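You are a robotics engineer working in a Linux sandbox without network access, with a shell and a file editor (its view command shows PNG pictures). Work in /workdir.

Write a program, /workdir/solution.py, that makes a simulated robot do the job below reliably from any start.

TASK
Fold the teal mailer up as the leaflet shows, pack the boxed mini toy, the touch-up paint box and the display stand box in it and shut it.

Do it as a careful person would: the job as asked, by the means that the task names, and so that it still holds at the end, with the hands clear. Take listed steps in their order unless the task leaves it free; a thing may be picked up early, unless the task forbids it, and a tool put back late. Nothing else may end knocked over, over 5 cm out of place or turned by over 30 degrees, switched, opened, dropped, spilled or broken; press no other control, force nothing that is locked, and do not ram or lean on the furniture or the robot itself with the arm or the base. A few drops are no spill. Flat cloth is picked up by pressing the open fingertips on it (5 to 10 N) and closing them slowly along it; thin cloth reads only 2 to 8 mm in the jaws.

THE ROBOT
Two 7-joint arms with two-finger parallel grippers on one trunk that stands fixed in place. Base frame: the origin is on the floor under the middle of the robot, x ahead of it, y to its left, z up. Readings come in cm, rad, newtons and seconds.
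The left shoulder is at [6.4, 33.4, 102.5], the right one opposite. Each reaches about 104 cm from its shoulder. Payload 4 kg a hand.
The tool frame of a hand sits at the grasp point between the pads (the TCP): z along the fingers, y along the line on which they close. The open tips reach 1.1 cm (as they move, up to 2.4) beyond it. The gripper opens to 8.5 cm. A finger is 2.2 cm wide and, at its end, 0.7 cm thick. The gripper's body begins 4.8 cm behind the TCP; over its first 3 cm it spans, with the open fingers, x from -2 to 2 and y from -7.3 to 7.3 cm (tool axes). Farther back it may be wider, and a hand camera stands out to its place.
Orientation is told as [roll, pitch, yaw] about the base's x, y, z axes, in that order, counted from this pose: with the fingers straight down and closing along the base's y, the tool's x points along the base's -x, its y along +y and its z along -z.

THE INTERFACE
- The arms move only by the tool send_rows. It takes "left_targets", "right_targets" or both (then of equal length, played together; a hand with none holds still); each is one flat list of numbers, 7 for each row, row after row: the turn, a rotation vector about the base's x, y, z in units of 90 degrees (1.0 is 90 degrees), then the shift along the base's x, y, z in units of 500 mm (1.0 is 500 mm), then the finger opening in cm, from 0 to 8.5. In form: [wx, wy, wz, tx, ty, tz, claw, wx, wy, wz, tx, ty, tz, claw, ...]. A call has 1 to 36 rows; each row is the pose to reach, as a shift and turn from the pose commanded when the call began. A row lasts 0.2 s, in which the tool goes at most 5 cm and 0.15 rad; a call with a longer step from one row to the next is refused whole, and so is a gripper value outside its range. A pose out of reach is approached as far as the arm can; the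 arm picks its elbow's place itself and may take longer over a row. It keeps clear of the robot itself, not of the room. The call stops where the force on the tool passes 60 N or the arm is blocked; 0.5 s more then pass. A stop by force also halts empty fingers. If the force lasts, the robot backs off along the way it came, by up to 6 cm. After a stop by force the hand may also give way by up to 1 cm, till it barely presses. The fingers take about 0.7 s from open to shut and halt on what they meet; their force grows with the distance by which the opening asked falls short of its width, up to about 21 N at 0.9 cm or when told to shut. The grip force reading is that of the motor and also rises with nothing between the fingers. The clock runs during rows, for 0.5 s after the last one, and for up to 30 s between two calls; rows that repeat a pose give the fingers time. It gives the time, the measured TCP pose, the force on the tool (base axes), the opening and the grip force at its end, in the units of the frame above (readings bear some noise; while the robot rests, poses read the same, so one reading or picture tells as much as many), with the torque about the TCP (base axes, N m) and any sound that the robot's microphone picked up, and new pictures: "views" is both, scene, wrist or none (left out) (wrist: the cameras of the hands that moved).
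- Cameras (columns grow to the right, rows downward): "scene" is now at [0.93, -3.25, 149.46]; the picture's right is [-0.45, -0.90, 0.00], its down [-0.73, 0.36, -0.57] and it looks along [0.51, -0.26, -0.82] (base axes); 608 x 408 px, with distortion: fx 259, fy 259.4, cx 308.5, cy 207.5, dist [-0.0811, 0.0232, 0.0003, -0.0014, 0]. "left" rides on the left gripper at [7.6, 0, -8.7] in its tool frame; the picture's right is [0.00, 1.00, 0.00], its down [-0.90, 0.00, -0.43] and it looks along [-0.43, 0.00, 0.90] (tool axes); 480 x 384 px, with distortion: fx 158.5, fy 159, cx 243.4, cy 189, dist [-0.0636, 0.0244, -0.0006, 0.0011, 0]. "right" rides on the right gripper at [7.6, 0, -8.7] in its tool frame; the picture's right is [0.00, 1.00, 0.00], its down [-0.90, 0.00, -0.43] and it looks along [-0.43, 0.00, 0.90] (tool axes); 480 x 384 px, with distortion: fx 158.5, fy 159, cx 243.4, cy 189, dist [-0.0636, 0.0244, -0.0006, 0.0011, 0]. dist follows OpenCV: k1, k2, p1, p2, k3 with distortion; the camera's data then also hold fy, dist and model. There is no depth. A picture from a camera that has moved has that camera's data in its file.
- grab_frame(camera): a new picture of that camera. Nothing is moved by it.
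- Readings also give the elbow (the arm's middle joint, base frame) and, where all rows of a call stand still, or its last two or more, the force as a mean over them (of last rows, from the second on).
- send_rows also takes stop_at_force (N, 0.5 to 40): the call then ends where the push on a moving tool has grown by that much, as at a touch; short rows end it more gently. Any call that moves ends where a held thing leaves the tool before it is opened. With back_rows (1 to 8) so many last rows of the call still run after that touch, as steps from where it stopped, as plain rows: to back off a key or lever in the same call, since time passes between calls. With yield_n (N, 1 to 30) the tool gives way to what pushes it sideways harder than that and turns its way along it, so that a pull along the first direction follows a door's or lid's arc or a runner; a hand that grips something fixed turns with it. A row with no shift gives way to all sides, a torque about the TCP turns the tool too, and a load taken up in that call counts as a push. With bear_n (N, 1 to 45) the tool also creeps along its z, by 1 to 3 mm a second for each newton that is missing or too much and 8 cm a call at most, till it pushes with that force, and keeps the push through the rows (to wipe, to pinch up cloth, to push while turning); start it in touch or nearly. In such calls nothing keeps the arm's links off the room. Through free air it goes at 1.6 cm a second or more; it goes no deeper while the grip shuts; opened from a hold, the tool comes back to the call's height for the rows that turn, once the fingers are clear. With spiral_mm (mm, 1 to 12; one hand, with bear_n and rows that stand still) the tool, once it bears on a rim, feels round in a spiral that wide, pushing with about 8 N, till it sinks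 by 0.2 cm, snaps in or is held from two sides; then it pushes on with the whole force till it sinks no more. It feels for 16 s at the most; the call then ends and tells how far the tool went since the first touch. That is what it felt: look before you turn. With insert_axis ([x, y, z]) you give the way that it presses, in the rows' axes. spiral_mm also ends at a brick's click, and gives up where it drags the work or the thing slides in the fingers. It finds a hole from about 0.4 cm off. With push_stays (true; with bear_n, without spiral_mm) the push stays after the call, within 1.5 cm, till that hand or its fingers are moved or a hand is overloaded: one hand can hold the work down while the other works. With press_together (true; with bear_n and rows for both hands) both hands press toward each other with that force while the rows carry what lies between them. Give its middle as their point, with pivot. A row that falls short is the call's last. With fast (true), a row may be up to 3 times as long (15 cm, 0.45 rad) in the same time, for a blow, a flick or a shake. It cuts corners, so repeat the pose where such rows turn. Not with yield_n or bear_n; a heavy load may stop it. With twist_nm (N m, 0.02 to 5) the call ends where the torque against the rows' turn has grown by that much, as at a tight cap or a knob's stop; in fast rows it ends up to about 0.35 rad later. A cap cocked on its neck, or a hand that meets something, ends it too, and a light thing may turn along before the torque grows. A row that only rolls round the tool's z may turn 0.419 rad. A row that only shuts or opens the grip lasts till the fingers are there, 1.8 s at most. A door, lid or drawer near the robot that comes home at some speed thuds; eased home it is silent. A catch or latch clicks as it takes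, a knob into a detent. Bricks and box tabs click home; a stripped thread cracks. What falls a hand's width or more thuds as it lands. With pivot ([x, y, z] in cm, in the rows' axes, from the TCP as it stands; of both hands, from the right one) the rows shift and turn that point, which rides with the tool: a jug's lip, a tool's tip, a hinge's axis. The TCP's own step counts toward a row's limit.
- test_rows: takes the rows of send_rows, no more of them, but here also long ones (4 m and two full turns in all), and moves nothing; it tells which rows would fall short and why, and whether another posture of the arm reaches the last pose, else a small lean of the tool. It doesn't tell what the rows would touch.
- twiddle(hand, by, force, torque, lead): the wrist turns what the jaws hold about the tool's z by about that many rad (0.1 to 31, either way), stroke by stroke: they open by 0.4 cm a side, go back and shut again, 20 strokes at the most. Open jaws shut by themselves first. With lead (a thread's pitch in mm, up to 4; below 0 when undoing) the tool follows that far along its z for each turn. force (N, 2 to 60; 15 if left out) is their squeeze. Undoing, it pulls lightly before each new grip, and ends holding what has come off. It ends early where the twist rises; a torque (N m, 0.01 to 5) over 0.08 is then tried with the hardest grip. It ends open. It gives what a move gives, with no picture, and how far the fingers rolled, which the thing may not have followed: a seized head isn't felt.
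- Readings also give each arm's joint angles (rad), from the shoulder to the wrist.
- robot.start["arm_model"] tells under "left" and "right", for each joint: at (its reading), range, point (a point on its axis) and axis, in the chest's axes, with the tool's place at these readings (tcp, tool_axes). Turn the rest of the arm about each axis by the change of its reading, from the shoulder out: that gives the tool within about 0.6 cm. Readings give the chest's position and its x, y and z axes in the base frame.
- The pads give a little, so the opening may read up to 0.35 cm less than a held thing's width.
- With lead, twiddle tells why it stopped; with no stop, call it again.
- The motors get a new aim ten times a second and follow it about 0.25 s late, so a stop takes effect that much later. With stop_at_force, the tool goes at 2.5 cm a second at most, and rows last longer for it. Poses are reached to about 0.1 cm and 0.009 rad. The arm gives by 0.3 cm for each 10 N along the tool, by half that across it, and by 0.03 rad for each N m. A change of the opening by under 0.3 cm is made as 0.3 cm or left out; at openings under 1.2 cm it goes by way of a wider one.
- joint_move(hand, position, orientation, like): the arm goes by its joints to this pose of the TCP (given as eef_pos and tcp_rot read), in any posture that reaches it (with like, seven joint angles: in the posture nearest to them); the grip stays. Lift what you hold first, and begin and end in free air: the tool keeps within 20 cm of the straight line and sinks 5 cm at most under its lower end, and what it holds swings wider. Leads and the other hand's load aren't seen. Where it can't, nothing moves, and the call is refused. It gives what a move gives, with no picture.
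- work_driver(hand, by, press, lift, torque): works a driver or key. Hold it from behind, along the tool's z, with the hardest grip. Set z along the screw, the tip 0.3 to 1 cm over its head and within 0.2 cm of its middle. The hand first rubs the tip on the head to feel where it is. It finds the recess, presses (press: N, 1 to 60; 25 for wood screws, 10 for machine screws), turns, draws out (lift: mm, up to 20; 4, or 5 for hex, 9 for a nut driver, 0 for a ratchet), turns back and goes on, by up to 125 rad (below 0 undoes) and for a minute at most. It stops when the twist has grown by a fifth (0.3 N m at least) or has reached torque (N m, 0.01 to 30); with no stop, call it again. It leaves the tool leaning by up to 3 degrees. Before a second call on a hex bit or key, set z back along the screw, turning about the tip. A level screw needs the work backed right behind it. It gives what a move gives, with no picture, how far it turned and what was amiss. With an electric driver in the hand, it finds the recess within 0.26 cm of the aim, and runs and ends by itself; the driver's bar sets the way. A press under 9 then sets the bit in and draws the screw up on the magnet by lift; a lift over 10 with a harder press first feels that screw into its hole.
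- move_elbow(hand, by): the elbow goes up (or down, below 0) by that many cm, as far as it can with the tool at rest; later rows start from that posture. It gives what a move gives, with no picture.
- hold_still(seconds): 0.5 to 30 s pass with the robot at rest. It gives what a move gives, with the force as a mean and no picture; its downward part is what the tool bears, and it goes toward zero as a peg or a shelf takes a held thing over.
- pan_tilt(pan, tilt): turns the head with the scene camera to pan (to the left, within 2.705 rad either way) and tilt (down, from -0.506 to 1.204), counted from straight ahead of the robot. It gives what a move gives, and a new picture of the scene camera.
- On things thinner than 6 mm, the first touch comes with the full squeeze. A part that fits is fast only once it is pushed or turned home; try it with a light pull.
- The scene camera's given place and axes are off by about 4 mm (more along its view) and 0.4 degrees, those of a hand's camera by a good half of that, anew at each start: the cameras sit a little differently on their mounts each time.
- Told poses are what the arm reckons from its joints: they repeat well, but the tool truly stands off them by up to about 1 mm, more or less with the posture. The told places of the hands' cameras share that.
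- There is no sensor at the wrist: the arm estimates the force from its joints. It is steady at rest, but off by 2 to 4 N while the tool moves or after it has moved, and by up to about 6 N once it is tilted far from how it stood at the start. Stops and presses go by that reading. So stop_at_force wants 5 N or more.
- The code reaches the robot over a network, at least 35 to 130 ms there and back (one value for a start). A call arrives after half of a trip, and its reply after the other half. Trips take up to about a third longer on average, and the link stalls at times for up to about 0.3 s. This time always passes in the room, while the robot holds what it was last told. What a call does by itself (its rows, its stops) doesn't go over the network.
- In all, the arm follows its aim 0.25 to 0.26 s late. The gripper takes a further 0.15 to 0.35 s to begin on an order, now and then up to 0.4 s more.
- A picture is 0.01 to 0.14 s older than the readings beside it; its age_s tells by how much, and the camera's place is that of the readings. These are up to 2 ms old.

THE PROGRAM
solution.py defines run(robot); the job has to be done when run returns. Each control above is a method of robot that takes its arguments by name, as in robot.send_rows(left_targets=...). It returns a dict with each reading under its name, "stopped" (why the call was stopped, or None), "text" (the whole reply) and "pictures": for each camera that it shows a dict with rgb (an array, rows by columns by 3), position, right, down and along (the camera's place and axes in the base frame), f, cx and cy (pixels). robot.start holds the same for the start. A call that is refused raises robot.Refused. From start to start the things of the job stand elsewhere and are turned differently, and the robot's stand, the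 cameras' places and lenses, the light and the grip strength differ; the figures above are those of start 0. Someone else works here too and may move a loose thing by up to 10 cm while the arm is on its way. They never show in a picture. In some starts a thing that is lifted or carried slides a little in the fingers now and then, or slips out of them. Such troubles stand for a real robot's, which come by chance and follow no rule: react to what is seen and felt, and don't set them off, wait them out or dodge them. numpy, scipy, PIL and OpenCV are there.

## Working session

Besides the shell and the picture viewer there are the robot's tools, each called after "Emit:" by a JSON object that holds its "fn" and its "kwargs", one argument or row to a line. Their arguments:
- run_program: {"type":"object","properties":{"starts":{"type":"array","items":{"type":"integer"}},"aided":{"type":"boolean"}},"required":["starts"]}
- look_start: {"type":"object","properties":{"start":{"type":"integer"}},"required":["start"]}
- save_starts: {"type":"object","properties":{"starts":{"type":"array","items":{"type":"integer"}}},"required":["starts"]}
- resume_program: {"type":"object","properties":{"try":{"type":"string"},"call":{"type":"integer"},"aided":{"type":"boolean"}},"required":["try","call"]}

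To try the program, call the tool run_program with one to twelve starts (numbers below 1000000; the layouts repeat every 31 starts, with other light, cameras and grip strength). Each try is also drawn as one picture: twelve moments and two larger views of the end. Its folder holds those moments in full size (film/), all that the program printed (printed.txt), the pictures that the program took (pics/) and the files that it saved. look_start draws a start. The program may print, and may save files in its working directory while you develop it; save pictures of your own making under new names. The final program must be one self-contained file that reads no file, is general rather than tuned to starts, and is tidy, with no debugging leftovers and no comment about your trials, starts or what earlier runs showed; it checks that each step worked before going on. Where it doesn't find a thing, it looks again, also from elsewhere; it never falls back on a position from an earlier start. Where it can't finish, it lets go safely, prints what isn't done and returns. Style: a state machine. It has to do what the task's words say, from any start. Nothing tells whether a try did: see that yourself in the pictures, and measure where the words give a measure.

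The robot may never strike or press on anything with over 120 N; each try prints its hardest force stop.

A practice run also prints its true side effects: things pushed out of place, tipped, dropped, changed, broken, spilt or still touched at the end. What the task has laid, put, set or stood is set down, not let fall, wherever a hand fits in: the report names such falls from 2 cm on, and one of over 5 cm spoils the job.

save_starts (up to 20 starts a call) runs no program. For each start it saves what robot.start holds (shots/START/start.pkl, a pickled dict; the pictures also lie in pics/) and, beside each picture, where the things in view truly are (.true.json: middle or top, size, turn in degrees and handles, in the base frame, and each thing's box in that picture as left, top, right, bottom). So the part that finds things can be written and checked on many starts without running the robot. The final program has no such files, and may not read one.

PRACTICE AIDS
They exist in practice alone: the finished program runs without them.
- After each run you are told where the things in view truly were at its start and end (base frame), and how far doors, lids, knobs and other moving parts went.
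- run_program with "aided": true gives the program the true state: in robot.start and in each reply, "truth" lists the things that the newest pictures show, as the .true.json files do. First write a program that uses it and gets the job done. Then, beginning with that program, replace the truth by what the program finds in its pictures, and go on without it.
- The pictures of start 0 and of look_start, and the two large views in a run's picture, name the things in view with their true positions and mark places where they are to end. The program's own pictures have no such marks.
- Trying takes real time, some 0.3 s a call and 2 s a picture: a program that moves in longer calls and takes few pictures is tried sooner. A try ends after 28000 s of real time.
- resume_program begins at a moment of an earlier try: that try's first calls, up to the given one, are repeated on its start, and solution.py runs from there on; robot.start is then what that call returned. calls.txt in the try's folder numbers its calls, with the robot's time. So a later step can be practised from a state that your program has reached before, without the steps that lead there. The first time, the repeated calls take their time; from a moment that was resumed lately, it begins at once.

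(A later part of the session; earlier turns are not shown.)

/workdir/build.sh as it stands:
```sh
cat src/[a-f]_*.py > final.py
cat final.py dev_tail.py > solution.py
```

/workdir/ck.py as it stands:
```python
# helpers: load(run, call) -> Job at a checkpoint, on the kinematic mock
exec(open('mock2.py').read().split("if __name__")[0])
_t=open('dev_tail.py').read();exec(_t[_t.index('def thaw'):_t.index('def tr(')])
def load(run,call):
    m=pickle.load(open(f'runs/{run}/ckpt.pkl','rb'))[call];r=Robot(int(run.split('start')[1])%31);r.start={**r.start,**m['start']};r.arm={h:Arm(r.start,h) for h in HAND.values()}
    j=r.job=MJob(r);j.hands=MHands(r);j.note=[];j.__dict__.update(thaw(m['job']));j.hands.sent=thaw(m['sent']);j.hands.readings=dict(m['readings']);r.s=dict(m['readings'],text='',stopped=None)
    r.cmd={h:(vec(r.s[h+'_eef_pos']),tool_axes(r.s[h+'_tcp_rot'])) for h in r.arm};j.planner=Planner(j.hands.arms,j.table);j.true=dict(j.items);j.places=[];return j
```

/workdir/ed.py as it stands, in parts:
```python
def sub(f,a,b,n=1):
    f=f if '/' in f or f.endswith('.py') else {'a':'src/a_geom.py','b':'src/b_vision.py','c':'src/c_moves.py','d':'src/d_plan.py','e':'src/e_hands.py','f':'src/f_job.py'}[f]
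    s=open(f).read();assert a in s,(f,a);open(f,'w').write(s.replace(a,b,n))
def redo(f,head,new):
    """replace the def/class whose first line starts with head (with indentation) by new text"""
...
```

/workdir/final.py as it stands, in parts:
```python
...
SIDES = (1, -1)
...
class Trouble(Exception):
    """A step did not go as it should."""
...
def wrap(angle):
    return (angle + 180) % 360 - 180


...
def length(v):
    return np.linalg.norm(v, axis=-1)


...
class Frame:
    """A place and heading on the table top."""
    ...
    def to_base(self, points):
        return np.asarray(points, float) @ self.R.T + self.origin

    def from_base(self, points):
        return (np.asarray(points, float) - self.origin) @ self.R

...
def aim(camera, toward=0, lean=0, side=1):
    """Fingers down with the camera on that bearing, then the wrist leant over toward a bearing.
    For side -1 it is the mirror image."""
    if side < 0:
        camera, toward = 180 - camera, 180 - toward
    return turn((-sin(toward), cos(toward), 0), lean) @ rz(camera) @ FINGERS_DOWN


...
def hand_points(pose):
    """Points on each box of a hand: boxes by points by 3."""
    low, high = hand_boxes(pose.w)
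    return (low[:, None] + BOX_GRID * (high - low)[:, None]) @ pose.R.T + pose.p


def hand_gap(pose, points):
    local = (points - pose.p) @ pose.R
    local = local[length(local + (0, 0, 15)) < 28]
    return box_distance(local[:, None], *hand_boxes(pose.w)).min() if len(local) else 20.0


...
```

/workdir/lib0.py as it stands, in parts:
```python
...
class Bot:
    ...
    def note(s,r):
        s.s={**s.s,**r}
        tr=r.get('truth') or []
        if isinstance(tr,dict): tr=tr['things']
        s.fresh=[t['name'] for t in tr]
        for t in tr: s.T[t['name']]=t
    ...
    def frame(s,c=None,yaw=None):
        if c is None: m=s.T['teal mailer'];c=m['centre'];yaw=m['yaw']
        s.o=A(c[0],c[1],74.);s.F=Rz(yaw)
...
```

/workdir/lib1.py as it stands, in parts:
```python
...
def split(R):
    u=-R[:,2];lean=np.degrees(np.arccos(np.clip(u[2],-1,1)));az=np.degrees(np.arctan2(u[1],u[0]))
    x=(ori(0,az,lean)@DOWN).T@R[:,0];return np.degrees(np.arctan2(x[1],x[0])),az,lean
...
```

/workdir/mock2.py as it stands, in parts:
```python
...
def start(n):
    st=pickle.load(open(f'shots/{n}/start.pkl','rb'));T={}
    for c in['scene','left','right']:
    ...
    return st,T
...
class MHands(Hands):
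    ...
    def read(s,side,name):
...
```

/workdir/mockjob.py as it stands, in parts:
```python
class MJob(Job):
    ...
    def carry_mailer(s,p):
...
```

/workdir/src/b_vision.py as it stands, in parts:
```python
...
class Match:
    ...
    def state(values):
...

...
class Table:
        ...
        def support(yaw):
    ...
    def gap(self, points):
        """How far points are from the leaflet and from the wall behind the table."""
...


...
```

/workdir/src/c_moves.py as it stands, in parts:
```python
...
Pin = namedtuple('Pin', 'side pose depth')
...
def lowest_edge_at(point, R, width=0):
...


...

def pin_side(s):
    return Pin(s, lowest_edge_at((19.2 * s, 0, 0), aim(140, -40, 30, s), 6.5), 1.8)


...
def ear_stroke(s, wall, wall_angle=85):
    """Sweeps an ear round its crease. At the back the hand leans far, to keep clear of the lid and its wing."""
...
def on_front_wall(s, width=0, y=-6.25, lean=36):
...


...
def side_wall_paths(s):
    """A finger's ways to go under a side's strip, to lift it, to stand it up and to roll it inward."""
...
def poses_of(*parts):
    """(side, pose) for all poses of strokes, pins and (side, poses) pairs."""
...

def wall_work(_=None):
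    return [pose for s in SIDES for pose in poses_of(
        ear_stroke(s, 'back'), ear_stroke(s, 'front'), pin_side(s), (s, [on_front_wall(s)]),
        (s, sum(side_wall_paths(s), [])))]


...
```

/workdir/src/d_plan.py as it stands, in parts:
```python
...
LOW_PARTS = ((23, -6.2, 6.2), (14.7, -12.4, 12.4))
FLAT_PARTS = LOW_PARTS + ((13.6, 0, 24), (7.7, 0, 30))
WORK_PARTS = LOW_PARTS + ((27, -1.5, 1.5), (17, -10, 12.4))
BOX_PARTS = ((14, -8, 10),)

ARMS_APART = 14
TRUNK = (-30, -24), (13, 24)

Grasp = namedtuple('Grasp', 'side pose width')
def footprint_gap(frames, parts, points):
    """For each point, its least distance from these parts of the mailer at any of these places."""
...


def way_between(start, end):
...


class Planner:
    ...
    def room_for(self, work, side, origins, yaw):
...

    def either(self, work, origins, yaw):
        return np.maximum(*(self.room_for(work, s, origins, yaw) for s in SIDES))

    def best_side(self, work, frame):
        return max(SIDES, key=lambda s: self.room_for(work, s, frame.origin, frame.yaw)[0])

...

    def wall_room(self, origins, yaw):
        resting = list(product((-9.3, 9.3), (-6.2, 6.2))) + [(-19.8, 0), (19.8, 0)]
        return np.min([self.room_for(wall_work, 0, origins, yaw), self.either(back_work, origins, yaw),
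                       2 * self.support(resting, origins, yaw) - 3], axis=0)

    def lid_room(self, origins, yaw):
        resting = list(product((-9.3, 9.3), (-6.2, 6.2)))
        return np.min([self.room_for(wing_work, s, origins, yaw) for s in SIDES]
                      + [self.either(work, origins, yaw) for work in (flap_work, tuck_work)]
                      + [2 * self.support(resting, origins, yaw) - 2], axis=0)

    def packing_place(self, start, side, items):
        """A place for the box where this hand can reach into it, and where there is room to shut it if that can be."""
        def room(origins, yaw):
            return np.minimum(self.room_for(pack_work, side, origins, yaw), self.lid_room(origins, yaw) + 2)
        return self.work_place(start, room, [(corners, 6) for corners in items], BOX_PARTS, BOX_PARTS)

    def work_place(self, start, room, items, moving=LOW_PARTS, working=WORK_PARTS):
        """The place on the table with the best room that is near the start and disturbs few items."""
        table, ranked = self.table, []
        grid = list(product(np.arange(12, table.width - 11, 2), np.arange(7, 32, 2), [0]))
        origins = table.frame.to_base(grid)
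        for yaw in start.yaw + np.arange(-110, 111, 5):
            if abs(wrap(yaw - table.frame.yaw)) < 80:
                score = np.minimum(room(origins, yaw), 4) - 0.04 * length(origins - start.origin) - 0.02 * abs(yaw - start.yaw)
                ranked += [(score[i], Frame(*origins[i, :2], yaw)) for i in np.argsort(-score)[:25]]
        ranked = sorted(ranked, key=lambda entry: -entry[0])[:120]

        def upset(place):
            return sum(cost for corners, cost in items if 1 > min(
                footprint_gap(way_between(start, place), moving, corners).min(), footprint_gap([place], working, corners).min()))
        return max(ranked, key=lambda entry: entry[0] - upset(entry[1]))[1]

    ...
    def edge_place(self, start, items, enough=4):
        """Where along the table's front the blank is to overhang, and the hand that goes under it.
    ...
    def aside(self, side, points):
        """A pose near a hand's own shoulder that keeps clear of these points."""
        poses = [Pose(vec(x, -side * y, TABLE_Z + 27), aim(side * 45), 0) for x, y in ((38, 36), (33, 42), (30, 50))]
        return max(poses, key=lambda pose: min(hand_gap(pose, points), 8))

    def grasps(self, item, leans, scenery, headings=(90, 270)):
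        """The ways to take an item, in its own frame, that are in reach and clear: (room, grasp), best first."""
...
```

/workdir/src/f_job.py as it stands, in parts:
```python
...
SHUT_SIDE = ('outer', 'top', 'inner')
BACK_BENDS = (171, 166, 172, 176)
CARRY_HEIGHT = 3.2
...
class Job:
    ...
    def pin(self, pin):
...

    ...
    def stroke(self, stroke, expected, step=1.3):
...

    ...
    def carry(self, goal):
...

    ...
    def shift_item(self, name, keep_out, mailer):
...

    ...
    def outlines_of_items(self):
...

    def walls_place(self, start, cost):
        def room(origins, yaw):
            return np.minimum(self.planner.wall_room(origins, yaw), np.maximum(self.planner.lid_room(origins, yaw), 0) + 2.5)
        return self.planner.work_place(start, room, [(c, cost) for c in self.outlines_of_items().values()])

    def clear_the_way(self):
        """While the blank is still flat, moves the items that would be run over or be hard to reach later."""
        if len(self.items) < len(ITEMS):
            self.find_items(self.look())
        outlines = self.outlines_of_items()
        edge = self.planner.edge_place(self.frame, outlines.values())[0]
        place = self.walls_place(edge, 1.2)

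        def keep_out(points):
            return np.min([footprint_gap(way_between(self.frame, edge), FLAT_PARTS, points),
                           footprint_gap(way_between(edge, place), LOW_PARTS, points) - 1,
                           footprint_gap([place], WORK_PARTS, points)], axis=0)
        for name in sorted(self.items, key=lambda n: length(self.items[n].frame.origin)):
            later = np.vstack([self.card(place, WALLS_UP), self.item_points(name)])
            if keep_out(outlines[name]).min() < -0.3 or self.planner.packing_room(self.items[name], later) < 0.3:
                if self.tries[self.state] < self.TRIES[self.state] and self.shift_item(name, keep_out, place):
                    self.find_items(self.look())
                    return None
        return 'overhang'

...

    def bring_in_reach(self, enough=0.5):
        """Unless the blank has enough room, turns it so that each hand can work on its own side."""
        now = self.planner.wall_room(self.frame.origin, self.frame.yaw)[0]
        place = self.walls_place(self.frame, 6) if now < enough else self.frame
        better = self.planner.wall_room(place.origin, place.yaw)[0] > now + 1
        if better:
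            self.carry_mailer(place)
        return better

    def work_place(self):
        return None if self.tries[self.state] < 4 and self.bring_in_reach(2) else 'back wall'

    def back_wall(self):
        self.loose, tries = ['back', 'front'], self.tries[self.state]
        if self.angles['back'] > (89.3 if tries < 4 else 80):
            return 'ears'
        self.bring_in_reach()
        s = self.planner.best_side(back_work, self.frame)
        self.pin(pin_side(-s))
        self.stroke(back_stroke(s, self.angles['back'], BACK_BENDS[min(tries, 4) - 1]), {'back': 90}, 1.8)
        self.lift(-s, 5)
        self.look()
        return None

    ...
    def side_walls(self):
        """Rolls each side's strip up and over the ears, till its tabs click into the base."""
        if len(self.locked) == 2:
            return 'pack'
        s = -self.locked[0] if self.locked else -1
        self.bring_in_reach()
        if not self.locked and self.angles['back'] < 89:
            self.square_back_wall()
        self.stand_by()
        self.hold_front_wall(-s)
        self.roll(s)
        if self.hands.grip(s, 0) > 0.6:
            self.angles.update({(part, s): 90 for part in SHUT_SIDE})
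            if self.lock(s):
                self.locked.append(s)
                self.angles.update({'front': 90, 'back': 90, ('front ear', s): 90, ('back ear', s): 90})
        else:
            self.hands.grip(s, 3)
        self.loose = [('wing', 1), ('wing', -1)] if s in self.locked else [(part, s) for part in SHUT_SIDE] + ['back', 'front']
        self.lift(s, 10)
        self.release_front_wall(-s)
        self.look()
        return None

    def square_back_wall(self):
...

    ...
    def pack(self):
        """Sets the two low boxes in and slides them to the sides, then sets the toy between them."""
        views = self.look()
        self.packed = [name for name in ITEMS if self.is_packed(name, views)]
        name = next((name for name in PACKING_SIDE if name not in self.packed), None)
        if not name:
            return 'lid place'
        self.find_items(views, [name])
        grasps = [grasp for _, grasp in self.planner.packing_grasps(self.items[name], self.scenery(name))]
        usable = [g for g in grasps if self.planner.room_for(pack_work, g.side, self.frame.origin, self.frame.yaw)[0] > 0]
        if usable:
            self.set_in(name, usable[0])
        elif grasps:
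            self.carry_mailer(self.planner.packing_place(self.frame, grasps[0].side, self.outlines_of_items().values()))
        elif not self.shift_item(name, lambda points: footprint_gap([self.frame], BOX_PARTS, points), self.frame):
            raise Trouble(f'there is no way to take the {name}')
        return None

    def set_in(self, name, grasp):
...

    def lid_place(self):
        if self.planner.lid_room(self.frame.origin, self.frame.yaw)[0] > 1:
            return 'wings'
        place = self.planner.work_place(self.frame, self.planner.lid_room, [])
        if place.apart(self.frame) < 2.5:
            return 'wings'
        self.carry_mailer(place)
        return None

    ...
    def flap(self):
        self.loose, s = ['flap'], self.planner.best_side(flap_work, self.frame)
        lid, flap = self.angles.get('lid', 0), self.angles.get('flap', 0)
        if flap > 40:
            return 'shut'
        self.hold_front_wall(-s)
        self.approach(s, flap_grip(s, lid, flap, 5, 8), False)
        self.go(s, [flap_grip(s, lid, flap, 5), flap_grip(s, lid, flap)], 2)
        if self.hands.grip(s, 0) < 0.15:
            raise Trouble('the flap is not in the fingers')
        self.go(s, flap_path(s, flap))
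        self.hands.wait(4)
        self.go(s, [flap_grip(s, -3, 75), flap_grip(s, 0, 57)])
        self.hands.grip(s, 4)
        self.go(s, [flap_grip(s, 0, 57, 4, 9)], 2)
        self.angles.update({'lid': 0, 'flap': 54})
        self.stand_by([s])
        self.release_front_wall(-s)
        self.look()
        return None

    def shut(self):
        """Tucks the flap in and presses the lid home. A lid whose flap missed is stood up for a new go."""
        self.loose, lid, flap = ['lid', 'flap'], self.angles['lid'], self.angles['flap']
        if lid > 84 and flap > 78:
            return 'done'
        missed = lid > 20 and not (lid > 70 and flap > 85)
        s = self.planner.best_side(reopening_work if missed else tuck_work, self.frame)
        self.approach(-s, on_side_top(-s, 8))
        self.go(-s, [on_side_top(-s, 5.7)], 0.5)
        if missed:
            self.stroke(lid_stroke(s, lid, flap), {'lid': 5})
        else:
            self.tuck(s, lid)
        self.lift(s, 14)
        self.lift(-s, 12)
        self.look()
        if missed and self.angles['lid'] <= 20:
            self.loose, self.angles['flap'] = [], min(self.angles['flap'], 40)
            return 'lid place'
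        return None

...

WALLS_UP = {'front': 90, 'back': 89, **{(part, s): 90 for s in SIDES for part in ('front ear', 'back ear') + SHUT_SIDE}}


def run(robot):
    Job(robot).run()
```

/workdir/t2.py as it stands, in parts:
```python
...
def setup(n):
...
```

```bash
cd /workdir && cat t6b.py; echo ----; cat mockjob.py; echo ----; cat mall.sh; echo ---; cat t2.py | head -40; cat ed.py; nproc
```

```text
exec(open('t2.py').read().split("if __name__=='__main__':\n    j,P")[0])
j,P=setup(19);t=P.table;O=t.frame.to_base(list(product(np.arange(6,46,1),np.arange(5,26,1),[0])))
base=list(product((-9.3,9.3),(-6.2,6.2)))
for x,tw,ln in ((19.2,-40,30),(19.2,0,30),(19.2,-40,10),(17,-40,30),(17,-40,10),(17,0,30),(15,0,30)):
    pin=Pin(1,lowest_edge_at((x,0,0),aim(tw+180,tw,ln),6.5),1.8);W=poses_of(ear_stroke(-1,'back'),ear_stroke(-1,'front'),pin);o=[]
    tips=[(pin.pose.p+pin.pose.R@(1.1*a,3.6*b,0))[:2] for a in(-1,) for b in (1,-1)]
    for yaw in range(-160,-20,5):
        r=np.min([P.room(W,O,yaw),2*P.support(base+[(x+.6,0)],O,yaw)-3],axis=0);o.append((r.max(),Frame(*O[r.argmax(),:2],yaw)))
    r,fr=max(o,key=lambda x:x[0]);print(x,tw,ln,'%.1f'%r,fr.origin[:2],fr.yaw,parts(P,W,fr),vec(tips).ravel(),'gap',[round(hand_gap(pin.pose,np.vstack([cover(v) for k,v in fold(A).items() if v[:,2].max()>3])),1) for A in ({'back':85,'front':80},{'back':85,'front':80,('back ear',1):85,('front ear',1):85})])
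print([round(length(fr.to_base(wrist_of(p))-P.arms[-1].shoulder),1) for p in ear_stroke(-1,'back').out], length(np.diff(P.arms[1].points[1::2],axis=0)))
----
class MJob(Job):
    def view(s,camera='scene'): return None
    def survey(s):
        m=s.robot.T['teal mailer'];s.frame=Frame(*m['centre'][:2],m['yaw']);pic=s.robot.start['pictures']['scene']
        V=[View(s.robot.start['pictures'][c],s.hands.solids(),c) for c in CAMERAS];tune_cameras(V,s.frame)
        s.table=Table(V[0],s.frame);s.planner=Planner(s.hands.arms,s.table)
        s.true={k:Found(Frame(*s.robot.T[k]['centre'][:2],s.robot.T[k]['yaw']),ITEMS[k],1,1) for k in ITEMS};s.first=dict(s.true),s.frame;s.places=[]
        s.look();s.find_items(None);return 'clear the way'
    def look(s):
        if s.angles.get('rocked'): s.settle()
        s.stand_by()
    def check_unmoved(s): pass
    def is_packed(s,name,v): return name in s.packed
    def find_items(s,v,needed=0): s.items={k:f for k,f in s.true.items() if k not in s.packed}
    def pick(s,name,grasp):
        global find_item,fit_top
        fit_top=lambda v,f:f
        find_item=lambda *a,**k:s.true[name]
        s.picking=name;Job.pick(s,name,grasp);s.picking=None
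    def park(s,name,*a):
        ok=Job.park(s,name,*a);s.note.append(('park ' if ok else 'NOPARK ')+name.split()[-2]+('*' if s.state=='pack' else ''))
        if ok: s.true[name]=s.items[name]
        return ok
    def fetch(s,name):
        global find_item,fit_top
        fit_top=lambda v,f:f
        find_item=lambda *a,**k:s.true[name]
        it=s.true[name];f=s.planner.fetching(it,s.scenery(name));s.picking=name;ok=Job.fetch(s,name);s.picking=None
        if ok: s.true[name]=it._replace(frame=f[1]);s.note.append('fetch %s %s'%(name.split()[-2],(f[1].origin-it.frame.origin)[:2].round()))
        elif s.state=='pack': s.tries['pack']=99
        return ok
    def ears(s):
        global ear_angles
        ear_angles=lambda v,f,a:{e:a.get(e,0) for e in product(('front ear','back ear'),SIDES)};return Job.ears(s)
    def roll(s,side):
        Job.roll(s,side)
    def lock(s,side):
        Job.lock(s,side);return True
    def front_wall(s):
        s.edge=s.frame;s.er=max(s.planner.room_for(front_work,x,s.frame.origin,s.frame.yaw)[0] for x in SIDES);r=Job.front_wall(s)
        if r: s.note.append('edge(%.0f %.0f %.0f)r%.1f'%(s.frame.x,s.frame.y,s.frame.yaw,s.er))
        return r
    def carry_mailer(s,p):
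        for k,c in s.outlines_of_items().items():
            if footprint_gap(way_between(s.frame,p),LOW_PARTS if not s.locked else BOX_PARTS,c).min()<0: s.note.append('HIT '+k.split()[-2])
        s.places.append(p);s.note.append('carry(%.0f %.0f %.0f)r%.1f/%.1f'%(p.x,p.y,p.yaw,s.planner.wall_room(p.origin,p.yaw)[0],s.planner.lid_room(p.origin,p.yaw)[0]));Job.carry_mailer(s,p)
----
export OMP_NUM_THREADS=1 OPENBLAS_NUM_THREADS=1
echo $@ | tr ' ' '\n' | xargs -P2 -I{} sh -c 'python3 mock2.py {} > tmp/m_{} 2>&1'
for n in $@; do grep -v "^The mailer" tmp/m_$n | uniq | cut -c1-190; done
---
exec(open('mock2.py').read().split("if __name__")[0])
def setup(n):
    r=Robot(n);j=r.job=MJob(r);j.hands=MHands(r);j.note=[];j.look=lambda:0;j.survey();return j,j.planner
def parts(P,poses,fr):
    W=vec([fr.to_base(wrist_of(p)) for _,p in poses]);C=vec([fr.to_base(p.p+p.R@(5,0,-12)) for _,p in poses]);S=vec([s for s,_ in poses])
    o=dict(leaf=min(P.table.gap(W).min(),P.table.gap(C).min())-6,trunk=box_distance(W[:,:2],*TRUNK).min(),all=P.room(poses,fr.origin,fr.yaw)[0])
    for s in set(S): d=length(W[S==s]-P.arms[s].shoulder);o['near%d'%s]=d.min()-REACH[0];o['far%d'%s]=REACH[1]-d.max()
    return ' '.join(f'{k}={v:.1f}' for k,v in o.items() if v<4 or k=='all')
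if __name__=='__main__':
    j,P=setup(11)
    for dy in (0,10,20):
      for side in SIDES:
        R=[]
        for slide in range(-30,31,2):
            st=Frame(j.frame.x,j.frame.y,j.frame.yaw+dy);sh=P.table.frame.R@(slide,-P.short_of_edge(st,side)-.6,0);fr=Frame(st.x+sh[0],st.y+sh[1],st.yaw)
            R.append((P.room_for(front_work,side,fr.origin,fr.yaw)[0],slide,fr))
        r,sl,fr=max(R,key=lambda x:x[0]);print(dy,side,sl,fr.origin[:2],parts(P,front_work(side),fr),'| slide0',parts(P,front_work(side),R[15][2]))
    j,P=setup(19);t=P.table;O=t.frame.to_base(list(product(np.arange(6,60,1.5),np.arange(5,36,1.5),[0])))
    for tag,rest in (('base',[]),('14',[(14.8,0),(-14.8,0)]),('16',[(16.8,0),(-16.8,0)]),('left',[(-19.8,0)]),('both',[(19.8,0),(-19.8,0)])):
        R=[]
        for yaw in range(-130,40,5):
            r=np.min([P.room_for(wall_work,0,O,yaw),P.either(back_work,O,yaw),2*P.support(list(product((-9.3,9.3),(-6.2,6.2)))+rest,O,yaw)-3],axis=0);R.append((r.max(),Frame(*O[r.argmax(),:2],yaw)))
        r,fr=max(R,key=lambda x:x[0]);print(tag,'%.1f'%r,fr.origin[:2],fr.yaw,parts(P,wall_work(),fr),'back',[round(P.room_for(back_work,s,fr.origin,fr.yaw)[0],1) for s in SIDES])
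    R=[(P.lid_room(O,yaw).max(),O[P.lid_room(O,yaw).argmax()],yaw) for yaw in range(-130,40,5)];print('lid',max(R,key=lambda x:x[0]))
def sub(f,a,b,n=1):
    f=f if '/' in f or f.endswith('.py') else {'a':'src/a_geom.py','b':'src/b_vision.py','c':'src/c_moves.py','d':'src/d_plan.py','e':'src/e_hands.py','f':'src/f_job.py'}[f]
    s=open(f).read();assert a in s,(f,a);open(f,'w').write(s.replace(a,b,n))
def redo(f,head,new):
    """replace the def/class whose first line starts with head (with indentation) by new text"""
    f={'a':'src/a_geom.py','b':'src/b_vision.py','c':'src/c_moves.py','d':'src/d_plan.py','e':'src/e_hands.py','f':'src/f_job.py'}.get(f,f)
    L=open(f).read().split('\n');I=[i for i,l in enumerate(L) if l.startswith(head)];assert len(I)==1,(head,I)
    i=I[0];ind=len(head)-len(head.lstrip());j=i+1
    while j<len(L) and (not L[j].strip() or len(L[j])-len(L[j].lstrip())>ind): j+=1
    while not L[j-1].strip(): j-=1
    if not new.strip():
        while j<len(L) and not L[j].strip(): j+=1
    L[i:j]=new.strip('\n').split('\n') if new.strip() else [];open(f,'w').write('\n'.join(L))
2
```

```bash
cd /workdir && sh build.sh && OMP_NUM_THREADS=1 python3 t6b.py; grep -n "^SIDES\|^HAND\|^REACH" src/*.py; cat mock2.py
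```

```text
19.2 -40 30 -1.7 [40.3 30.2] -135 leaf=0.4 trunk=-1.7 all=-1.7 far-1=-1.1 [21.5  2.8 16.9 -2.8] gap [np.float64(1.6), np.float64(4.8)]
19.2 0 30 -0.6 [39.3 31.2] -135 leaf=-0.6 trunk=1.8 all=-0.6 far-1=-0.5 [19.2  3.6 19.2 -3.6] gap [np.float64(3.4), np.float64(5.2)]
19.2 -40 10 -0.6 [39.3 31.2] -135 leaf=-0.6 all=-0.6 far-1=-0.5 [21.5  2.8 16.9 -2.8] gap [np.float64(0.2), np.float64(0.2)]
17 -40 30 -0.8 [40.3 29.2] -135 leaf=1.3 trunk=-0.1 all=-0.8 far-1=-0.8 [19.3  2.8 14.7 -2.8] gap [np.float64(0.1), np.float64(3.1)]
17 -40 10 0.4 [38.3 30.2] -135 leaf=0.4 all=0.4 far-1=0.8 [19.3  2.8 14.7 -2.8] gap [np.float64(0.1), np.float64(0.1)]
17 0 30 0.4 [38.3 30.2] -135 leaf=0.4 trunk=2.3 all=0.4 far-1=0.8 [17.   3.6 17.  -3.6] gap [np.float64(1.6), np.float64(4.7)]
15 0 30 1.3 [37.3 29.2] -135 leaf=1.3 trunk=2.8 all=1.3 far-1=2.1 [15.   3.6 15.  -3.6] gap [np.float64(0.1), np.float64(3.6)]
[np.float64(70.4), np.float64(67.2), np.float64(66.2), np.float64(65.6), np.float64(60.9), np.float64(54.1), np.float64(45.6), np.float64(36.9), np.float64(35.6), np.float64(34.6)] [42.1 31.4]
src/a_geom.py:18:SIDES = (1, -1)
src/a_geom.py:19:HAND = {1: 'right', -1: 'left'}
src/a_geom.py:190:REACH = (25.5, 72.5)
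# offline kinematic run of the job with ideal vision/physics:  python3 mock2.py 0 1 2 ...
import sys,pickle,json,time,glob,numpy as np
np.set_printoptions(suppress=True,linewidth=200,precision=1)
for f in sorted(glob.glob('src/[a-f]_*.py')): exec(compile(open(f).read(),f,'exec'))
def start(n):
    st=pickle.load(open(f'shots/{n}/start.pkl','rb'));T={}
    for c in['scene','left','right']:
        for t in json.load(open(f'shots/{n}/pics/000_{c}.true.json'))['things']: T[t['name']]=t
    return st,T
quiet=print
class Robot:
    class Refused(Exception): pass
    def __init__(s,n):
        s.start,s.T=start(n);s.s=dict(s.start,text='');s.arm={h:Arm(s.start,h) for h in HAND.values()};s.n=0;s.rows=0;s.warn={}
        s.cmd={h:(vec(s.start[h+'_eef_pos']),tool_axes(s.start[h+'_tcp_rot'])) for h in s.arm}
    def hand(s,h):
        p,R=s.cmd[h];w=min(8.5,s.s[h+'_gripper_width']);return Pose(p+R[:,2]*tip_length(w),R,w)
    def tell(s,kind,val):
        import traceback
        who='>'.join(x.name for x in traceback.extract_stack()[:-2] if x.name not in('run','<module>','go','move','main','grip') and x.filename!='mockjob.py')[:60]
        k=(who,kind);s.warn[k]=min(s.warn.get(k,99),val)
    def send_rows(s,**k):
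        s.n+=1;c0=dict(s.cmd);rows={h:vec(k[h+'_targets']).reshape(-1,7) for h in s.arm if h+'_targets' in k}
        import traceback
        free=any(x.name in('travel','make_way') for x in traceback.extract_stack());job=s.job
        sc=job.scenery(getattr(job,'picking',None)) if free and job.frame else None
        for h,r in rows.items():
            d=np.diff(np.vstack([np.zeros(7),r]),axis=0)
            if length(d[:,3:6]).max()*50>5: s.tell('STEP',0)
        for i in range(len(next(iter(rows.values())))):
            s.rows+=1
            for h,r in rows.items():
                p,R=c0[h];x=r[i];s.cmd[h]=p+x[3:6]*50,Rotation.from_rotvec(x[:3]*np.pi/2).as_matrix()@R;s.s[h+'_gripper_width']=x[6]
                q,e=s.arm[h].inverse(s.hand(h),s.s[h+'_joint angles']);s.s[h+'_joint angles']=q
                s.s[h+'_eef_pos']=s.cmd[h][0];s.s[h+'_tcp_rot']=Rotation.from_matrix(s.cmd[h][1]@READING_AXES).as_euler('xyz')
                if e>6e-3: s.tell(h[0]+' ik',-e*30)
                for j in(0,2,4,6):
                    if abs(q[j])>3.03: s.tell(h[0]+f' j{j+1}',3.05-abs(q[j]))
                if job.table:
                    g=job.table.gap(hand_points(s.hand(h))).min()
                    if g<.5: s.tell(h[0]+' leaflet',g)
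                    g=job.table.gap(s.arm[h].links(q)).min()-5.5
                    if g<.5: s.tell(h[0]+' arm-leaflet',g)
                if job.frame:
                    if i==0: card=job.card()
                    g=length(s.arm[h].links(q,14)[:,None]-card[card[:,2]>85]).min(initial=99)-5.5
                    if g<.5: s.tell(h[0]+' arm-card',g)
                if sc is not None:
                    g=hand_gap(s.hand(h),sc)
                    if g<.15: s.tell(h[0]+' scenery',g)
            l,r=s.hand('left'),s.hand('right');a,b=(s.arm[h].links(s.s[h+'_joint angles']) for h in('left','right'))
            g=min(hand_gap(l,hand_points(r).reshape(-1,3)),hand_gap(l,b)-5.5,hand_gap(r,a)-5.5,length(a[:,None]-b).min()-11)
            if g<1: s.tell('hands',g)
        return dict(s.s)
    def __getattr__(s,n): return lambda **k: dict(s.s)
class MHands(Hands):
    def unwind(s,side,pose):
        h=HAND[side];s.robot.job.note.append('U'+h[0]);s.readings[h+'_joint angles']=s.robot.s[h+'_joint angles']=s.arms[side].inverse(s.robot.hand(h),s.arms[side].inverse(s.robot.hand(h),EASY_POSTURE)[0])[0]
    def force(s,side): return vec(0,0,20)
    def grip(s,side,w):
        Hands.grip(s,side,w);return w+.9 if w>1 else .3+.4*(s.sent[side].p[2]<76.5)
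    def read(s,side,name):
        return 2 if name=='gripper_force' else Hands.read(s,side,name)
    def clasp(s,side,w):
        s.grip(side,w-.1);return True
exec(compile(open('mockjob.py').read(),'mockjob.py','exec'))
def main(n):
    r=Robot(n);j=r.job=MJob(r);j.hands=MHands(r);t0=time.time();j.note=[]
    j.run();print(n,f'calls {r.n} rows {r.rows} cpu {time.time()-t0:.0f}s',*j.note)
    for kind in sorted({k[1] for k in r.warn}):
        w=sorted((v,k[0]) for k,v in r.warn.items() if k[1]==kind);print('     ',kind,'; '.join('%s %.1f'%(b,a) for a,b in w[:2]),f'+{len(w)-2}'*(len(w)>2))
    return j
if __name__=='__main__':
    for n in sys.argv[1:]: main(int(n))
```

```bash
cd /workdir && cp -r src tmp/src_ctx10
cat > tmp/e1.py <<'E'
from ed import *
redo('c','def pin_side(','''
def pin_side(s, x=19.2, toward=-40):
    return Pin(s, lowest_edge_at((x * s, 0, 0), aim(toward + 180, toward, 30, s), 6.5), 1.8)


def pin_by_ears(s):
    return pin_side(s, 17, 0)
''')
redo('c','def wall_work(','''
def ear_work(s):
    return poses_of(ear_stroke(s, 'back'), ear_stroke(s, 'front'), pin_by_ears(-s))


def roll_work(s):
    return poses_of((s, sum(side_wall_paths(s), [])), (-s, [on_front_wall(-s)]))
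''')
s=open('src/c_moves.py').read().rstrip('\n')+'''


# A work, the sides that it may be done from, and how far out the other side has to lie on the table for it.
Step = namedtuple('Step', 'work sides strip', defaults=(SIDES, 0))

BACK_STEP = Step(back_work, SIDES, 19.8)
EAR_STEP, ROLL_STEP = ({s: Step(work, (s,), 17.6) for s in SIDES} for work in (ear_work, roll_work))
WALL_STEPS = [BACK_STEP, *EAR_STEP.values(), *ROLL_STEP.values()]
LID_STEPS = [Step(wing_work, (s,)) for s in SIDES] + [Step(flap_work), Step(tuck_work)]
'''
open('src/c_moves.py','w').write(s)
redo('d','    def either(','')
redo('d','    def best_side(','')
redo('d','    def wall_room(','''
    def side_room(self, step, side, origins, yaw):
        resting = list(product((-9.3, 9.3), (-6.2, 6.2))) + [(-side * step.strip, 0)]
        return np.minimum(self.room_for(step.work, side, origins, yaw), 2 * self.support(resting, origins, yaw) - 2.5)

    def best_side(self, step, frame):
        return max(step.sides, key=lambda s: self.side_room(step, s, frame.origin, frame.yaw)[0])

    def step_room(self, steps, origins, yaw):
        return np.min([np.max([self.side_room(step, s, origins, yaw) for s in step.sides], axis=0) for step in steps], axis=0)

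    def room_at(self, steps, frame):
        return self.step_room(steps, frame.origin, frame.yaw)[0]
''')
redo('d','    def lid_room(','')
redo('d','    def packing_place(','')
redo('d','    def work_place(','''
    def work_place(self, start, steps, later, items, cost, moving=LOW_PARTS, working=WORK_PARTS):
        """A place on the table with room for these steps, and for the later ones if that can be, that is
        near the start, leaves the lid away from the robot and disturbs few items."""
        table, ranked = self.table, []
        grid = list(product(np.arange(12, table.width - 11, 2), np.arange(7, 32, 2), [0]))
        origins = table.frame.to_base(grid)
        for yaw in start.yaw + np.arange(-110, 111, 5):
            askew = abs(wrap(yaw - table.frame.yaw))
            if askew < 125:
                room = np.minimum(self.step_room(steps, origins, yaw), np.clip(self.step_room(later, origins, yaw), 0, 1.5) + 2.5)
                score = room - 0.04 * length(origins - start.origin) - 0.02 * abs(yaw - start.yaw) - 1.5 * (askew > 80)
                ranked += [(score[i], Frame(*origins[i, :2], yaw)) for i in np.argsort(-score)[:25]]
        ranked = sorted(ranked, key=lambda entry: -entry[0])[:120]

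        def upset(place):
            return sum(cost for corners in items if 1 > min(
                footprint_gap(way_between(start, place), moving, corners).min(), footprint_gap([place], working, corners).min()))
        return max(ranked, key=lambda entry: entry[0] - upset(entry[1]))[1]
''')
redo('f','    def walls_place(','')
sub('f',"place = self.walls_place(edge, 1.2)","place = self.planner.work_place(edge, WALL_STEPS, LID_STEPS, outlines.values(), 1.2)")
redo('f','    def bring_in_reach(','''
    def make_room(self, steps, later, enough=0.3):
        """Unless the mailer has enough room for these steps, slides it to where it has more; tells whether it did."""
        now = self.planner.room_at(steps, self.frame)
        if now >= enough:
            return False
        parts = (BOX_PARTS, BOX_PARTS) if len(self.locked) == 2 else ()
        place = self.planner.work_place(self.frame, steps, later, self.outlines_of_items().values(), 6, *parts)
        better = self.planner.room_at(steps, place) > max(now + (1 if now > 0 else 0.5), -2)
        if better:
            self.carry_mailer(place)
        return better
''')
sub('f',"self.bring_in_reach(2) else","self.make_room(WALL_STEPS, LID_STEPS, 2) else")
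sub('f',"""        self.bring_in_reach()
        s = self.planner.best_side(back_work, self.frame)""","""        self.make_room([BACK_STEP], WALL_STEPS)
        s = self.planner.best_side(BACK_STEP, self.frame)""")
sub('f',"""                self.bring_in_reach()
                self.pin(pin_side(-s))""","""                self.make_room([EAR_STEP[s]], [ROLL_STEP[s]])
                self.pin(pin_by_ears(-s))""")
sub('f',"""        self.bring_in_reach()
        if not self.locked and self.angles['back'] < 89:
            self.square_back_wall()
""","""        if not self.locked and self.angles['back'] < 89:
            self.square_back_wall()
        self.make_room([ROLL_STEP[s]], list(ROLL_STEP.values()))
""")
sub('f',"""        s = self.planner.best_side(back_work, self.frame)
        self.pin(pin_side(-s))
        self.stroke(nudge""","""        self.make_room([BACK_STEP], WALL_STEPS)
        s = self.planner.best_side(BACK_STEP, self.frame)
        self.pin(pin_side(-s))
        self.stroke(nudge""")
sub('f',"""        usable = [g for g in grasps if self.planner.room_for(pack_work, g.side, self.frame.origin, self.frame.yaw)[0] > 0]
        if usable:
            self.set_in(name, usable[0])
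        elif grasps:
            self.carry_mailer(self.planner.packing_place(self.frame, grasps[0].side, self.outlines_of_items().values()))
        elif not self.shift_item(name, lambda points: footprint_gap([self.frame], BOX_PARTS, points), self.frame):
            raise Trouble(f'there is no way to take the {name}')
""","""        usable = [g for g in grasps if self.planner.room_for(pack_work, g.side, self.frame.origin, self.frame.yaw)[0] > 0]
        if usable:
            self.set_in(name, usable[0])
        elif not (grasps and self.make_room([Step(pack_work, (grasps[0].side,))], LID_STEPS)):
            if not self.shift_item(name, lambda points: footprint_gap([self.frame], BOX_PARTS, points), self.frame):
                raise Trouble(f'there is no way to take the {name}')
""")
redo('f','    def lid_place(','''
    def lid_place(self):
        return None if self.tries[self.state] < 4 and self.make_room(LID_STEPS, LID_STEPS, 1) else 'wings'
''')
sub('f',"best_side(flap_work, self","best_side(Step(flap_work), self")
sub('f',"best_side(reopening_work if missed else tuck_work, self","best_side(Step(reopening_work if missed else tuck_work), self")
sub('d',"((38, 36), (33, 42), (30, 50))","((38, 36), (33, 42), (30, 50), (24, 62))")
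sub('d',"key=lambda pose: min(hand_gap(pose, points), 8))","key=lambda pose: min(hand_gap(pose, points), self.table.gap(hand_points(pose)).min(), 8))")
sub('f',"\n\nWALLS_UP = {'front': 90, 'back': 89, **{(part, s): 90 for s in SIDES for part in ('front ear', 'back ear') + SHUT_SIDE}}\n","\n")
sub('f',"BACK_BENDS =","WALLS_UP = {'front': 90, 'back': 89, **{(part, s): 90 for s in SIDES for part in ('front ear', 'back ear') + SHUT_SIDE}}\nBACK_BENDS =")
sub('mockjob.py',"s.planner.wall_room(p.origin,p.yaw)[0],s.planner.lid_room(p.origin,p.yaw)[0]","s.planner.room_at(WALL_STEPS,p),s.planner.room_at(LID_STEPS,p)")
sub('mockjob.py',"s.note.append('carry(","s.note.append(s.state[:4]+'(")
E
python3 tmp/e1.py 2>&1 || PYTHONPATH=. python3 tmp/e1.py; grep -n "wall_room\|lid_room\|wall_work\|either(" src/*.py dev_tail.py smoke.py ck.py; sed -i 's/cut -c1-190/cut -c1-330/' mall.sh; sh mall.sh 19 11 12 0
```

```text
19 calls 305 rows 3294 cpu 67s park mini park paint NOPARK stand fetch stand [-2. -4.] park stand edge(58 25 -16)r3.4 back(49 30 -41)r-17.5/-20.2 ears(47 30 -71)r-9.9/-6.7 side(51 30 -51)r-12.6/-15.3 side(49 30 -61)r-7.1/-8.2 Ul lid (43 28 -116)r-8.1/0.4 Ul
      l arm-leaflet ears>stroke>approach>travel -8.7; ears>stroke -7.6 +1
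      l ik ears>stroke -6.7 
      l j5 pack>stand_by>travel -0.1; side_walls>make_room>carry_mailer>hold_front_wall>approach>t -0.0 +2
      l j7 flap -0.2 
      l leaflet ears>stroke -8.2; ears>stroke>approach>travel -8.2 
      r scenery flap>hold_front_wall>approach>travel -0.0; wings>hold_front_wall>approach>travel -0.0 +2
11 calls 256 rows 2776 cpu 54s park mini park stand edge(37 -51 -72)r4.7 work(46 -32 -82)r3.2/3.8 Ul
      l j7 ears>stroke -0.0 
      l scenery flap>stand_by>travel -0.0; flap>hold_front_wall>approach>travel -0.0 
      r j7 flap -0.0 
      r scenery wings>hold_front_wall>approach>travel -0.0; wings>stand_by>travel -0.0 
12 calls 247 rows 2642 cpu 47s park stand Ur edge(33 -52 -80)r1.9 work(46 -33 -80)r2.8/2.2 Ul
      l j7 ears>stroke -0.0 
      l scenery flap>hold_front_wall>approach>travel -0.0; flap>stand_by>travel -0.0 
      r j5 overhang>pin>approach>travel>make_way -0.0 
      r j7 flap -0.1 
      r leaflet clear_the_way>shift_item>park>pick 0.4 
      r scenery wings>hold_front_wall>approach>travel -0.0; wings>stand_by>travel -0.0 
0 calls 272 rows 2924 cpu 62s park mini park paint NOPARK stand fetch stand [-4.  3.] park stand edge(55 -32 -29)r7.1 work(51 -18 -74)r3.7/2.3 Ur Ul
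      l scenery flap>hold_front_wall>approach>travel -0.0; flap>stand_by>travel -0.0 
      r scenery wings>stand_by>travel -0.0; wings>hold_front_wall>approach>travel -0.0 
```

```bash
cd /workdir && cat > t6b.py <<'E'
exec(open('t2.py').read().split("if __name__=='__main__':\n    j,P")[0])
j,P=setup(19);t=P.table;print(t.frame.origin,t.frame.yaw,t.width)
for x0,st in((12,2),(10,2),(10,1)):
  O=t.frame.to_base(list(product(np.arange(x0,46,st),np.arange(7,26,st),[0])))
  for tag,steps in (('earL',[EAR_STEP[-1]]),('rollL',[ROLL_STEP[-1]]),('both',[EAR_STEP[-1],ROLL_STEP[-1]]),('R',[EAR_STEP[1],BACK_STEP]),('rollR',[ROLL_STEP[1]]),('lid',LID_STEPS)):
    o=[]
    for yaw in range(-160,-20,5):
        r=P.step_room(steps,O,yaw);o.append((r.max(),Frame(*O[r.argmax(),:2],yaw)))
    r,fr=max(o,key=lambda x:x[0]);print(x0,st,tag,'%.1f'%r,fr.origin[:2],fr.yaw,t.frame.from_base(fr.origin)[:2])
E
OMP_NUM_THREADS=1 python3 t6b.py
```

```text
[23.3 15.2 74. ] 0.0 65.34106929945206
12 2 earL 0.4 [37.3 30.2] -135 [14. 15.]
12 2 rollL 0.6 [37.3 30.2] -135 [14. 15.]
12 2 both 0.4 [37.3 30.2] -135 [14. 15.]
12 2 R 4.7 [37.3 28.2] -90 [14. 13.]
12 2 rollR 8.2 [49.3 32.2] -70 [26. 17.]
12 2 lid 0.5 [41.3 28.2] -120 [18. 13.]
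10 2 earL 0.4 [37.3 30.2] -135 [14. 15.]
10 2 rollL 0.6 [37.3 30.2] -135 [14. 15.]
10 2 both 0.4 [37.3 30.2] -135 [14. 15.]
10 2 R 4.7 [37.3 28.2] -90 [14. 13.]
10 2 rollR 8.2 [49.3 32.2] -70 [26. 17.]
10 2 lid 0.5 [41.3 28.2] -120 [18. 13.]
10 1 earL 0.6 [37.3 29.2] -135 [14. 14.]
10 1 rollL 0.6 [37.3 30.2] -135 [14. 15.]
10 1 both 0.6 [37.3 29.2] -135 [14. 14.]
10 1 R 4.7 [37.3 28.2] -90 [14. 13.]
10 1 rollR 8.3 [50.3 32.2] -70 [27. 17.]
10 1 lid 0.5 [41.3 28.2] -120 [18. 13.]
```

```bash
cd /workdir && cat > tmp/e1.py <<'E'
from ed import *
sub('d',"""            if askew < 125:
                room = np.minimum(self.step_room(steps, origins, yaw), np.clip(self.step_room(later, origins, yaw), 0, 1.5) + 2.5)
""","""            if askew < 140:
                then = self.step_room(later, origins, yaw)
                room = np.minimum(self.step_room(steps, origins, yaw), np.clip(then, 0, 1.5) + 2.5) + 0.15 * np.minimum(then, 0)
""")
E
PYTHONPATH=. python3 tmp/e1.py; sh mall.sh 19 5
```

```text
19 calls 301 rows 3274 cpu 66s park mini park paint NOPARK stand fetch stand [-2. -4.] park stand edge(58 25 -16)r3.4 back(45 30 -41)r-16.1/-16.6 HIT mini ears(43 30 -66)r-11.6/-12.1 HIT mini ears(37 30 -136)r-9.9/-6.9 side(51 30 -66)r-8.7/-7.5 lid (43 28 -116)r-8.1/0.4 Ul
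      l arm-leaflet flap -2.0 
      l j7 flap -0.2 
      r scenery flap>stand_by>travel -0.0; wings>stand_by>travel -0.0 +2
5 calls 246 rows 2457 cpu 45s NOPARK stand fetch stand [-5.  1.] park stand edge(45 -20 -84)r1.3 work(54 -11 -79)r3.8/4.3
      r scenery wings>hold_front_wall>approach>travel -0.0; flap>hold_front_wall>approach>travel -0.0 +2
```

```bash
cd /workdir && cat > tmp/e1.py <<'E'
from ed import *
sub('c',"""EAR_STEP, ROLL_STEP = ({s: Step(work, (s,), 17.6) for s in SIDES} for work in (ear_work, roll_work))
WALL_STEPS = [BACK_STEP, *EAR_STEP.values(), *ROLL_STEP.values()]
LID_STEPS = [Step(wing_work, (s,)) for s in SIDES] + [Step(flap_work), Step(tuck_work)]
""","""EAR_STEP, ROLL_STEP = ({s: Step(work, (s,), 17.6) for s in SIDES} for work in (ear_work, roll_work))
WALL_STEPS = [BACK_STEP, EAR_STEP[1], EAR_STEP[-1], ROLL_STEP[-1], ROLL_STEP[1]]
LID_STEPS = [Step(wing_work, (s,)) for s in SIDES] + [Step(flap_work), Step(tuck_work)]


def following(steps):
    \"\"\"The steps to keep in mind when the mailer is moved for these.\"\"\"
    return WALL_STEPS[WALL_STEPS.index(steps[-1]) + 1:][:1] if steps[-1] in WALL_STEPS[:-1] else LID_STEPS
""")
redo('d','    def work_place(','''
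    def work_place(self, start, steps, items, enough, cost=6):
        """A place with more room for these steps, if there is not enough at the start; else None. It is
        near the start, has room for the next steps if that can be, and disturbs few items."""
        table, now, ranked = self.table, self.room_at(steps, start), []
        if now >= enough:
            return None
        moving, working = (LOW_PARTS, WORK_PARTS) if steps[0] in WALL_STEPS else (BOX_PARTS, BOX_PARTS)
        origins = table.frame.to_base(list(product(np.arange(12, table.width - 11, 2), np.arange(7, 32, 2), [0])))
        for yaw in start.yaw + np.arange(-110, 111, 5):
            askew = abs(wrap(yaw - table.frame.yaw))
            if askew < 140:
                room, later = (self.step_room(some, origins, yaw) for some in (steps, following(steps)))
                score = (np.minimum(room, np.clip(later, 0, 1.5) + 2.5) + 0.15 * np.minimum(later, 0)
                         - 0.04 * length(origins - start.origin) - 0.02 * abs(yaw - start.yaw) - 1.5 * (askew > 80))
                ranked += [(score[i], Frame(*origins[i, :2], yaw)) for i in np.argsort(-score)[:25]
                           if room[i] > max(now + (1 if now > 0 else 0.5), -2)]

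        def upset(place):
            return sum(cost for corners in items if 1 > min(
                footprint_gap(way_between(start, place), moving, corners).min(), footprint_gap([place], working, corners).min()))
        ranked = sorted(ranked, key=lambda entry: -entry[0])[:120]
        return max(ranked, key=lambda entry: entry[0] - upset(entry[1]), default=(0, None))[1]

    def tour(self, start, items):
        """The places that the blank will be slid to for its walls: one for all steps, or else one after another."""
        places = [start]
        for steps, enough in [(WALL_STEPS, AMPLE_ROOM)] + [([step], LEAST_ROOM) for step in WALL_STEPS]:
            places += filter(None, [self.work_place(places[-1], steps, items, enough, 1.2)])
        return places
''')
sub('d',"ARMS_APART = 14\n","ARMS_APART = 14\nLEAST_ROOM, AMPLE_ROOM = 0.3, 2\n")
redo('f','    def make_room(','''
    def make_room(self, steps, enough=LEAST_ROOM):
        """Unless the mailer has enough room for these steps, slides it to where it has more; tells whether it did."""
        place = self.planner.work_place(self.frame, steps, self.outlines_of_items().values(), enough)
        if place:
            self.carry_mailer(place)
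        return bool(place)
''')
sub('f',"""        edge = self.planner.edge_place(self.frame, outlines.values())[0]
        place = self.planner.work_place(edge, WALL_STEPS, LID_STEPS, outlines.values(), 1.2)

        def keep_out(points):
            return np.min([footprint_gap(way_between(self.frame, edge), FLAT_PARTS, points),
                           footprint_gap(way_between(edge, place), LOW_PARTS, points) - 1,
                           footprint_gap([place], WORK_PARTS, points)], axis=0)
""","""        tour = self.planner.tour(self.planner.edge_place(self.frame, outlines.values())[0], outlines.values())
        way, place = tour[:1] + [frame for leg in zip(tour, tour[1:]) for frame in way_between(*leg)], tour[-1]

        def keep_out(points):
            return np.min([footprint_gap(way_between(self.frame, tour[0]), FLAT_PARTS, points),
                           footprint_gap(way, LOW_PARTS, points) - 1,
                           footprint_gap(tour[1:] or tour, WORK_PARTS, points)], axis=0)
""")
sub('f',"make_room(WALL_STEPS, LID_STEPS, 2)","make_room(WALL_STEPS, AMPLE_ROOM)")
sub('f',"make_room([BACK_STEP], WALL_STEPS)","make_room([BACK_STEP])",2)
sub('f',"make_room([EAR_STEP[s]], [ROLL_STEP[s]])","make_room([EAR_STEP[s]])")
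sub('f',"make_room([ROLL_STEP[s]], list(ROLL_STEP.values()))","make_room([ROLL_STEP[s]])")
sub('f',"(grasps[0].side,))], LID_STEPS))","(grasps[0].side,))]))")
sub('f',"make_room(LID_STEPS, LID_STEPS, 1)","make_room(LID_STEPS, 1)")
E
PYTHONPATH=. python3 tmp/e1.py; grep -n "^class Frame" -A6 src/a_geom.py; sh mall.sh 19 5
```

```text
93:class Frame:
94-    """A place and heading on the table top."""
95-
96-    def __init__(self, x, y, yaw):
97-        self.x, self.y, self.yaw = x, y, yaw
98-        self.origin = vec(x, y, TABLE_Z)
99-        self.R = rz(yaw)
19 calls 295 rows 3257 cpu 71s park mini park paint NOPARK stand fetch stand [-2. -4.] park stand edge(58 25 -16)r3.4 back(43 28 -91)r-11.7/-4.1 ears(37 30 -136)r-9.9/-6.9 side(45 32 -76)r-11.6/-5.1 Ul lid (43 28 -116)r-8.1/0.4 Ul
      l arm-leaflet flap -2.0 
      l j5 pack>set_in>pick>travel>make_way -0.1; pack>stand_by>travel -0.1 
      l j7 flap -0.2 
      r scenery flap>hold_front_wall>approach>travel -0.0; flap>stand_by>travel -0.0 +2
5 calls 246 rows 2457 cpu 37s NOPARK stand fetch stand [-5.  1.] park stand edge(45 -20 -84)r1.3 work(54 -11 -79)r3.8/4.3
      r scenery wings>hold_front_wall>approach>travel -0.0; flap>hold_front_wall>approach>travel -0.0 +2
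```

```bash
cd /workdir && sh build.sh && (OMP_NUM_THREADS=1 python3 smoke.py 19 > tmp/s19 2>&1 & OMP_NUM_THREADS=1 python3 smoke.py 11 > tmp/s11 2>&1; wait); tail -n 8 tmp/s19 tmp/s11 | cut -c1-200
```

```text
==> tmp/s19 <==
pack: there is no way to take the display stand box
pack: there is no way to take the display stand box
pack: there is no way to take the display stand box
pack: there is no way to take the display stand box
pack: there is no way to take the display stand box
pack: there is no way to take the display stand box
Not done: pack, lid place, wings, flap, shut
19 calls 183 cpu 120s {'survey': 1, 'clear the way': 3, 'overhang': 2, 'back crease': 2, 'front wall': 2, 'work place': 1, 'back wall': 2, 'ears': 3, 'side walls': 3, 'pack': 16}

==> tmp/s11 <==
The mailer is folded, packed and shut.
11 calls 254 cpu 82s {'survey': 1, 'clear the way': 3, 'overhang': 2, 'back crease': 2, 'front wall': 2, 'work place': 2, 'back wall': 2, 'ears': 3, 'side walls': 3, 'pack': 4, 'lid place': 1, 'wings'
```

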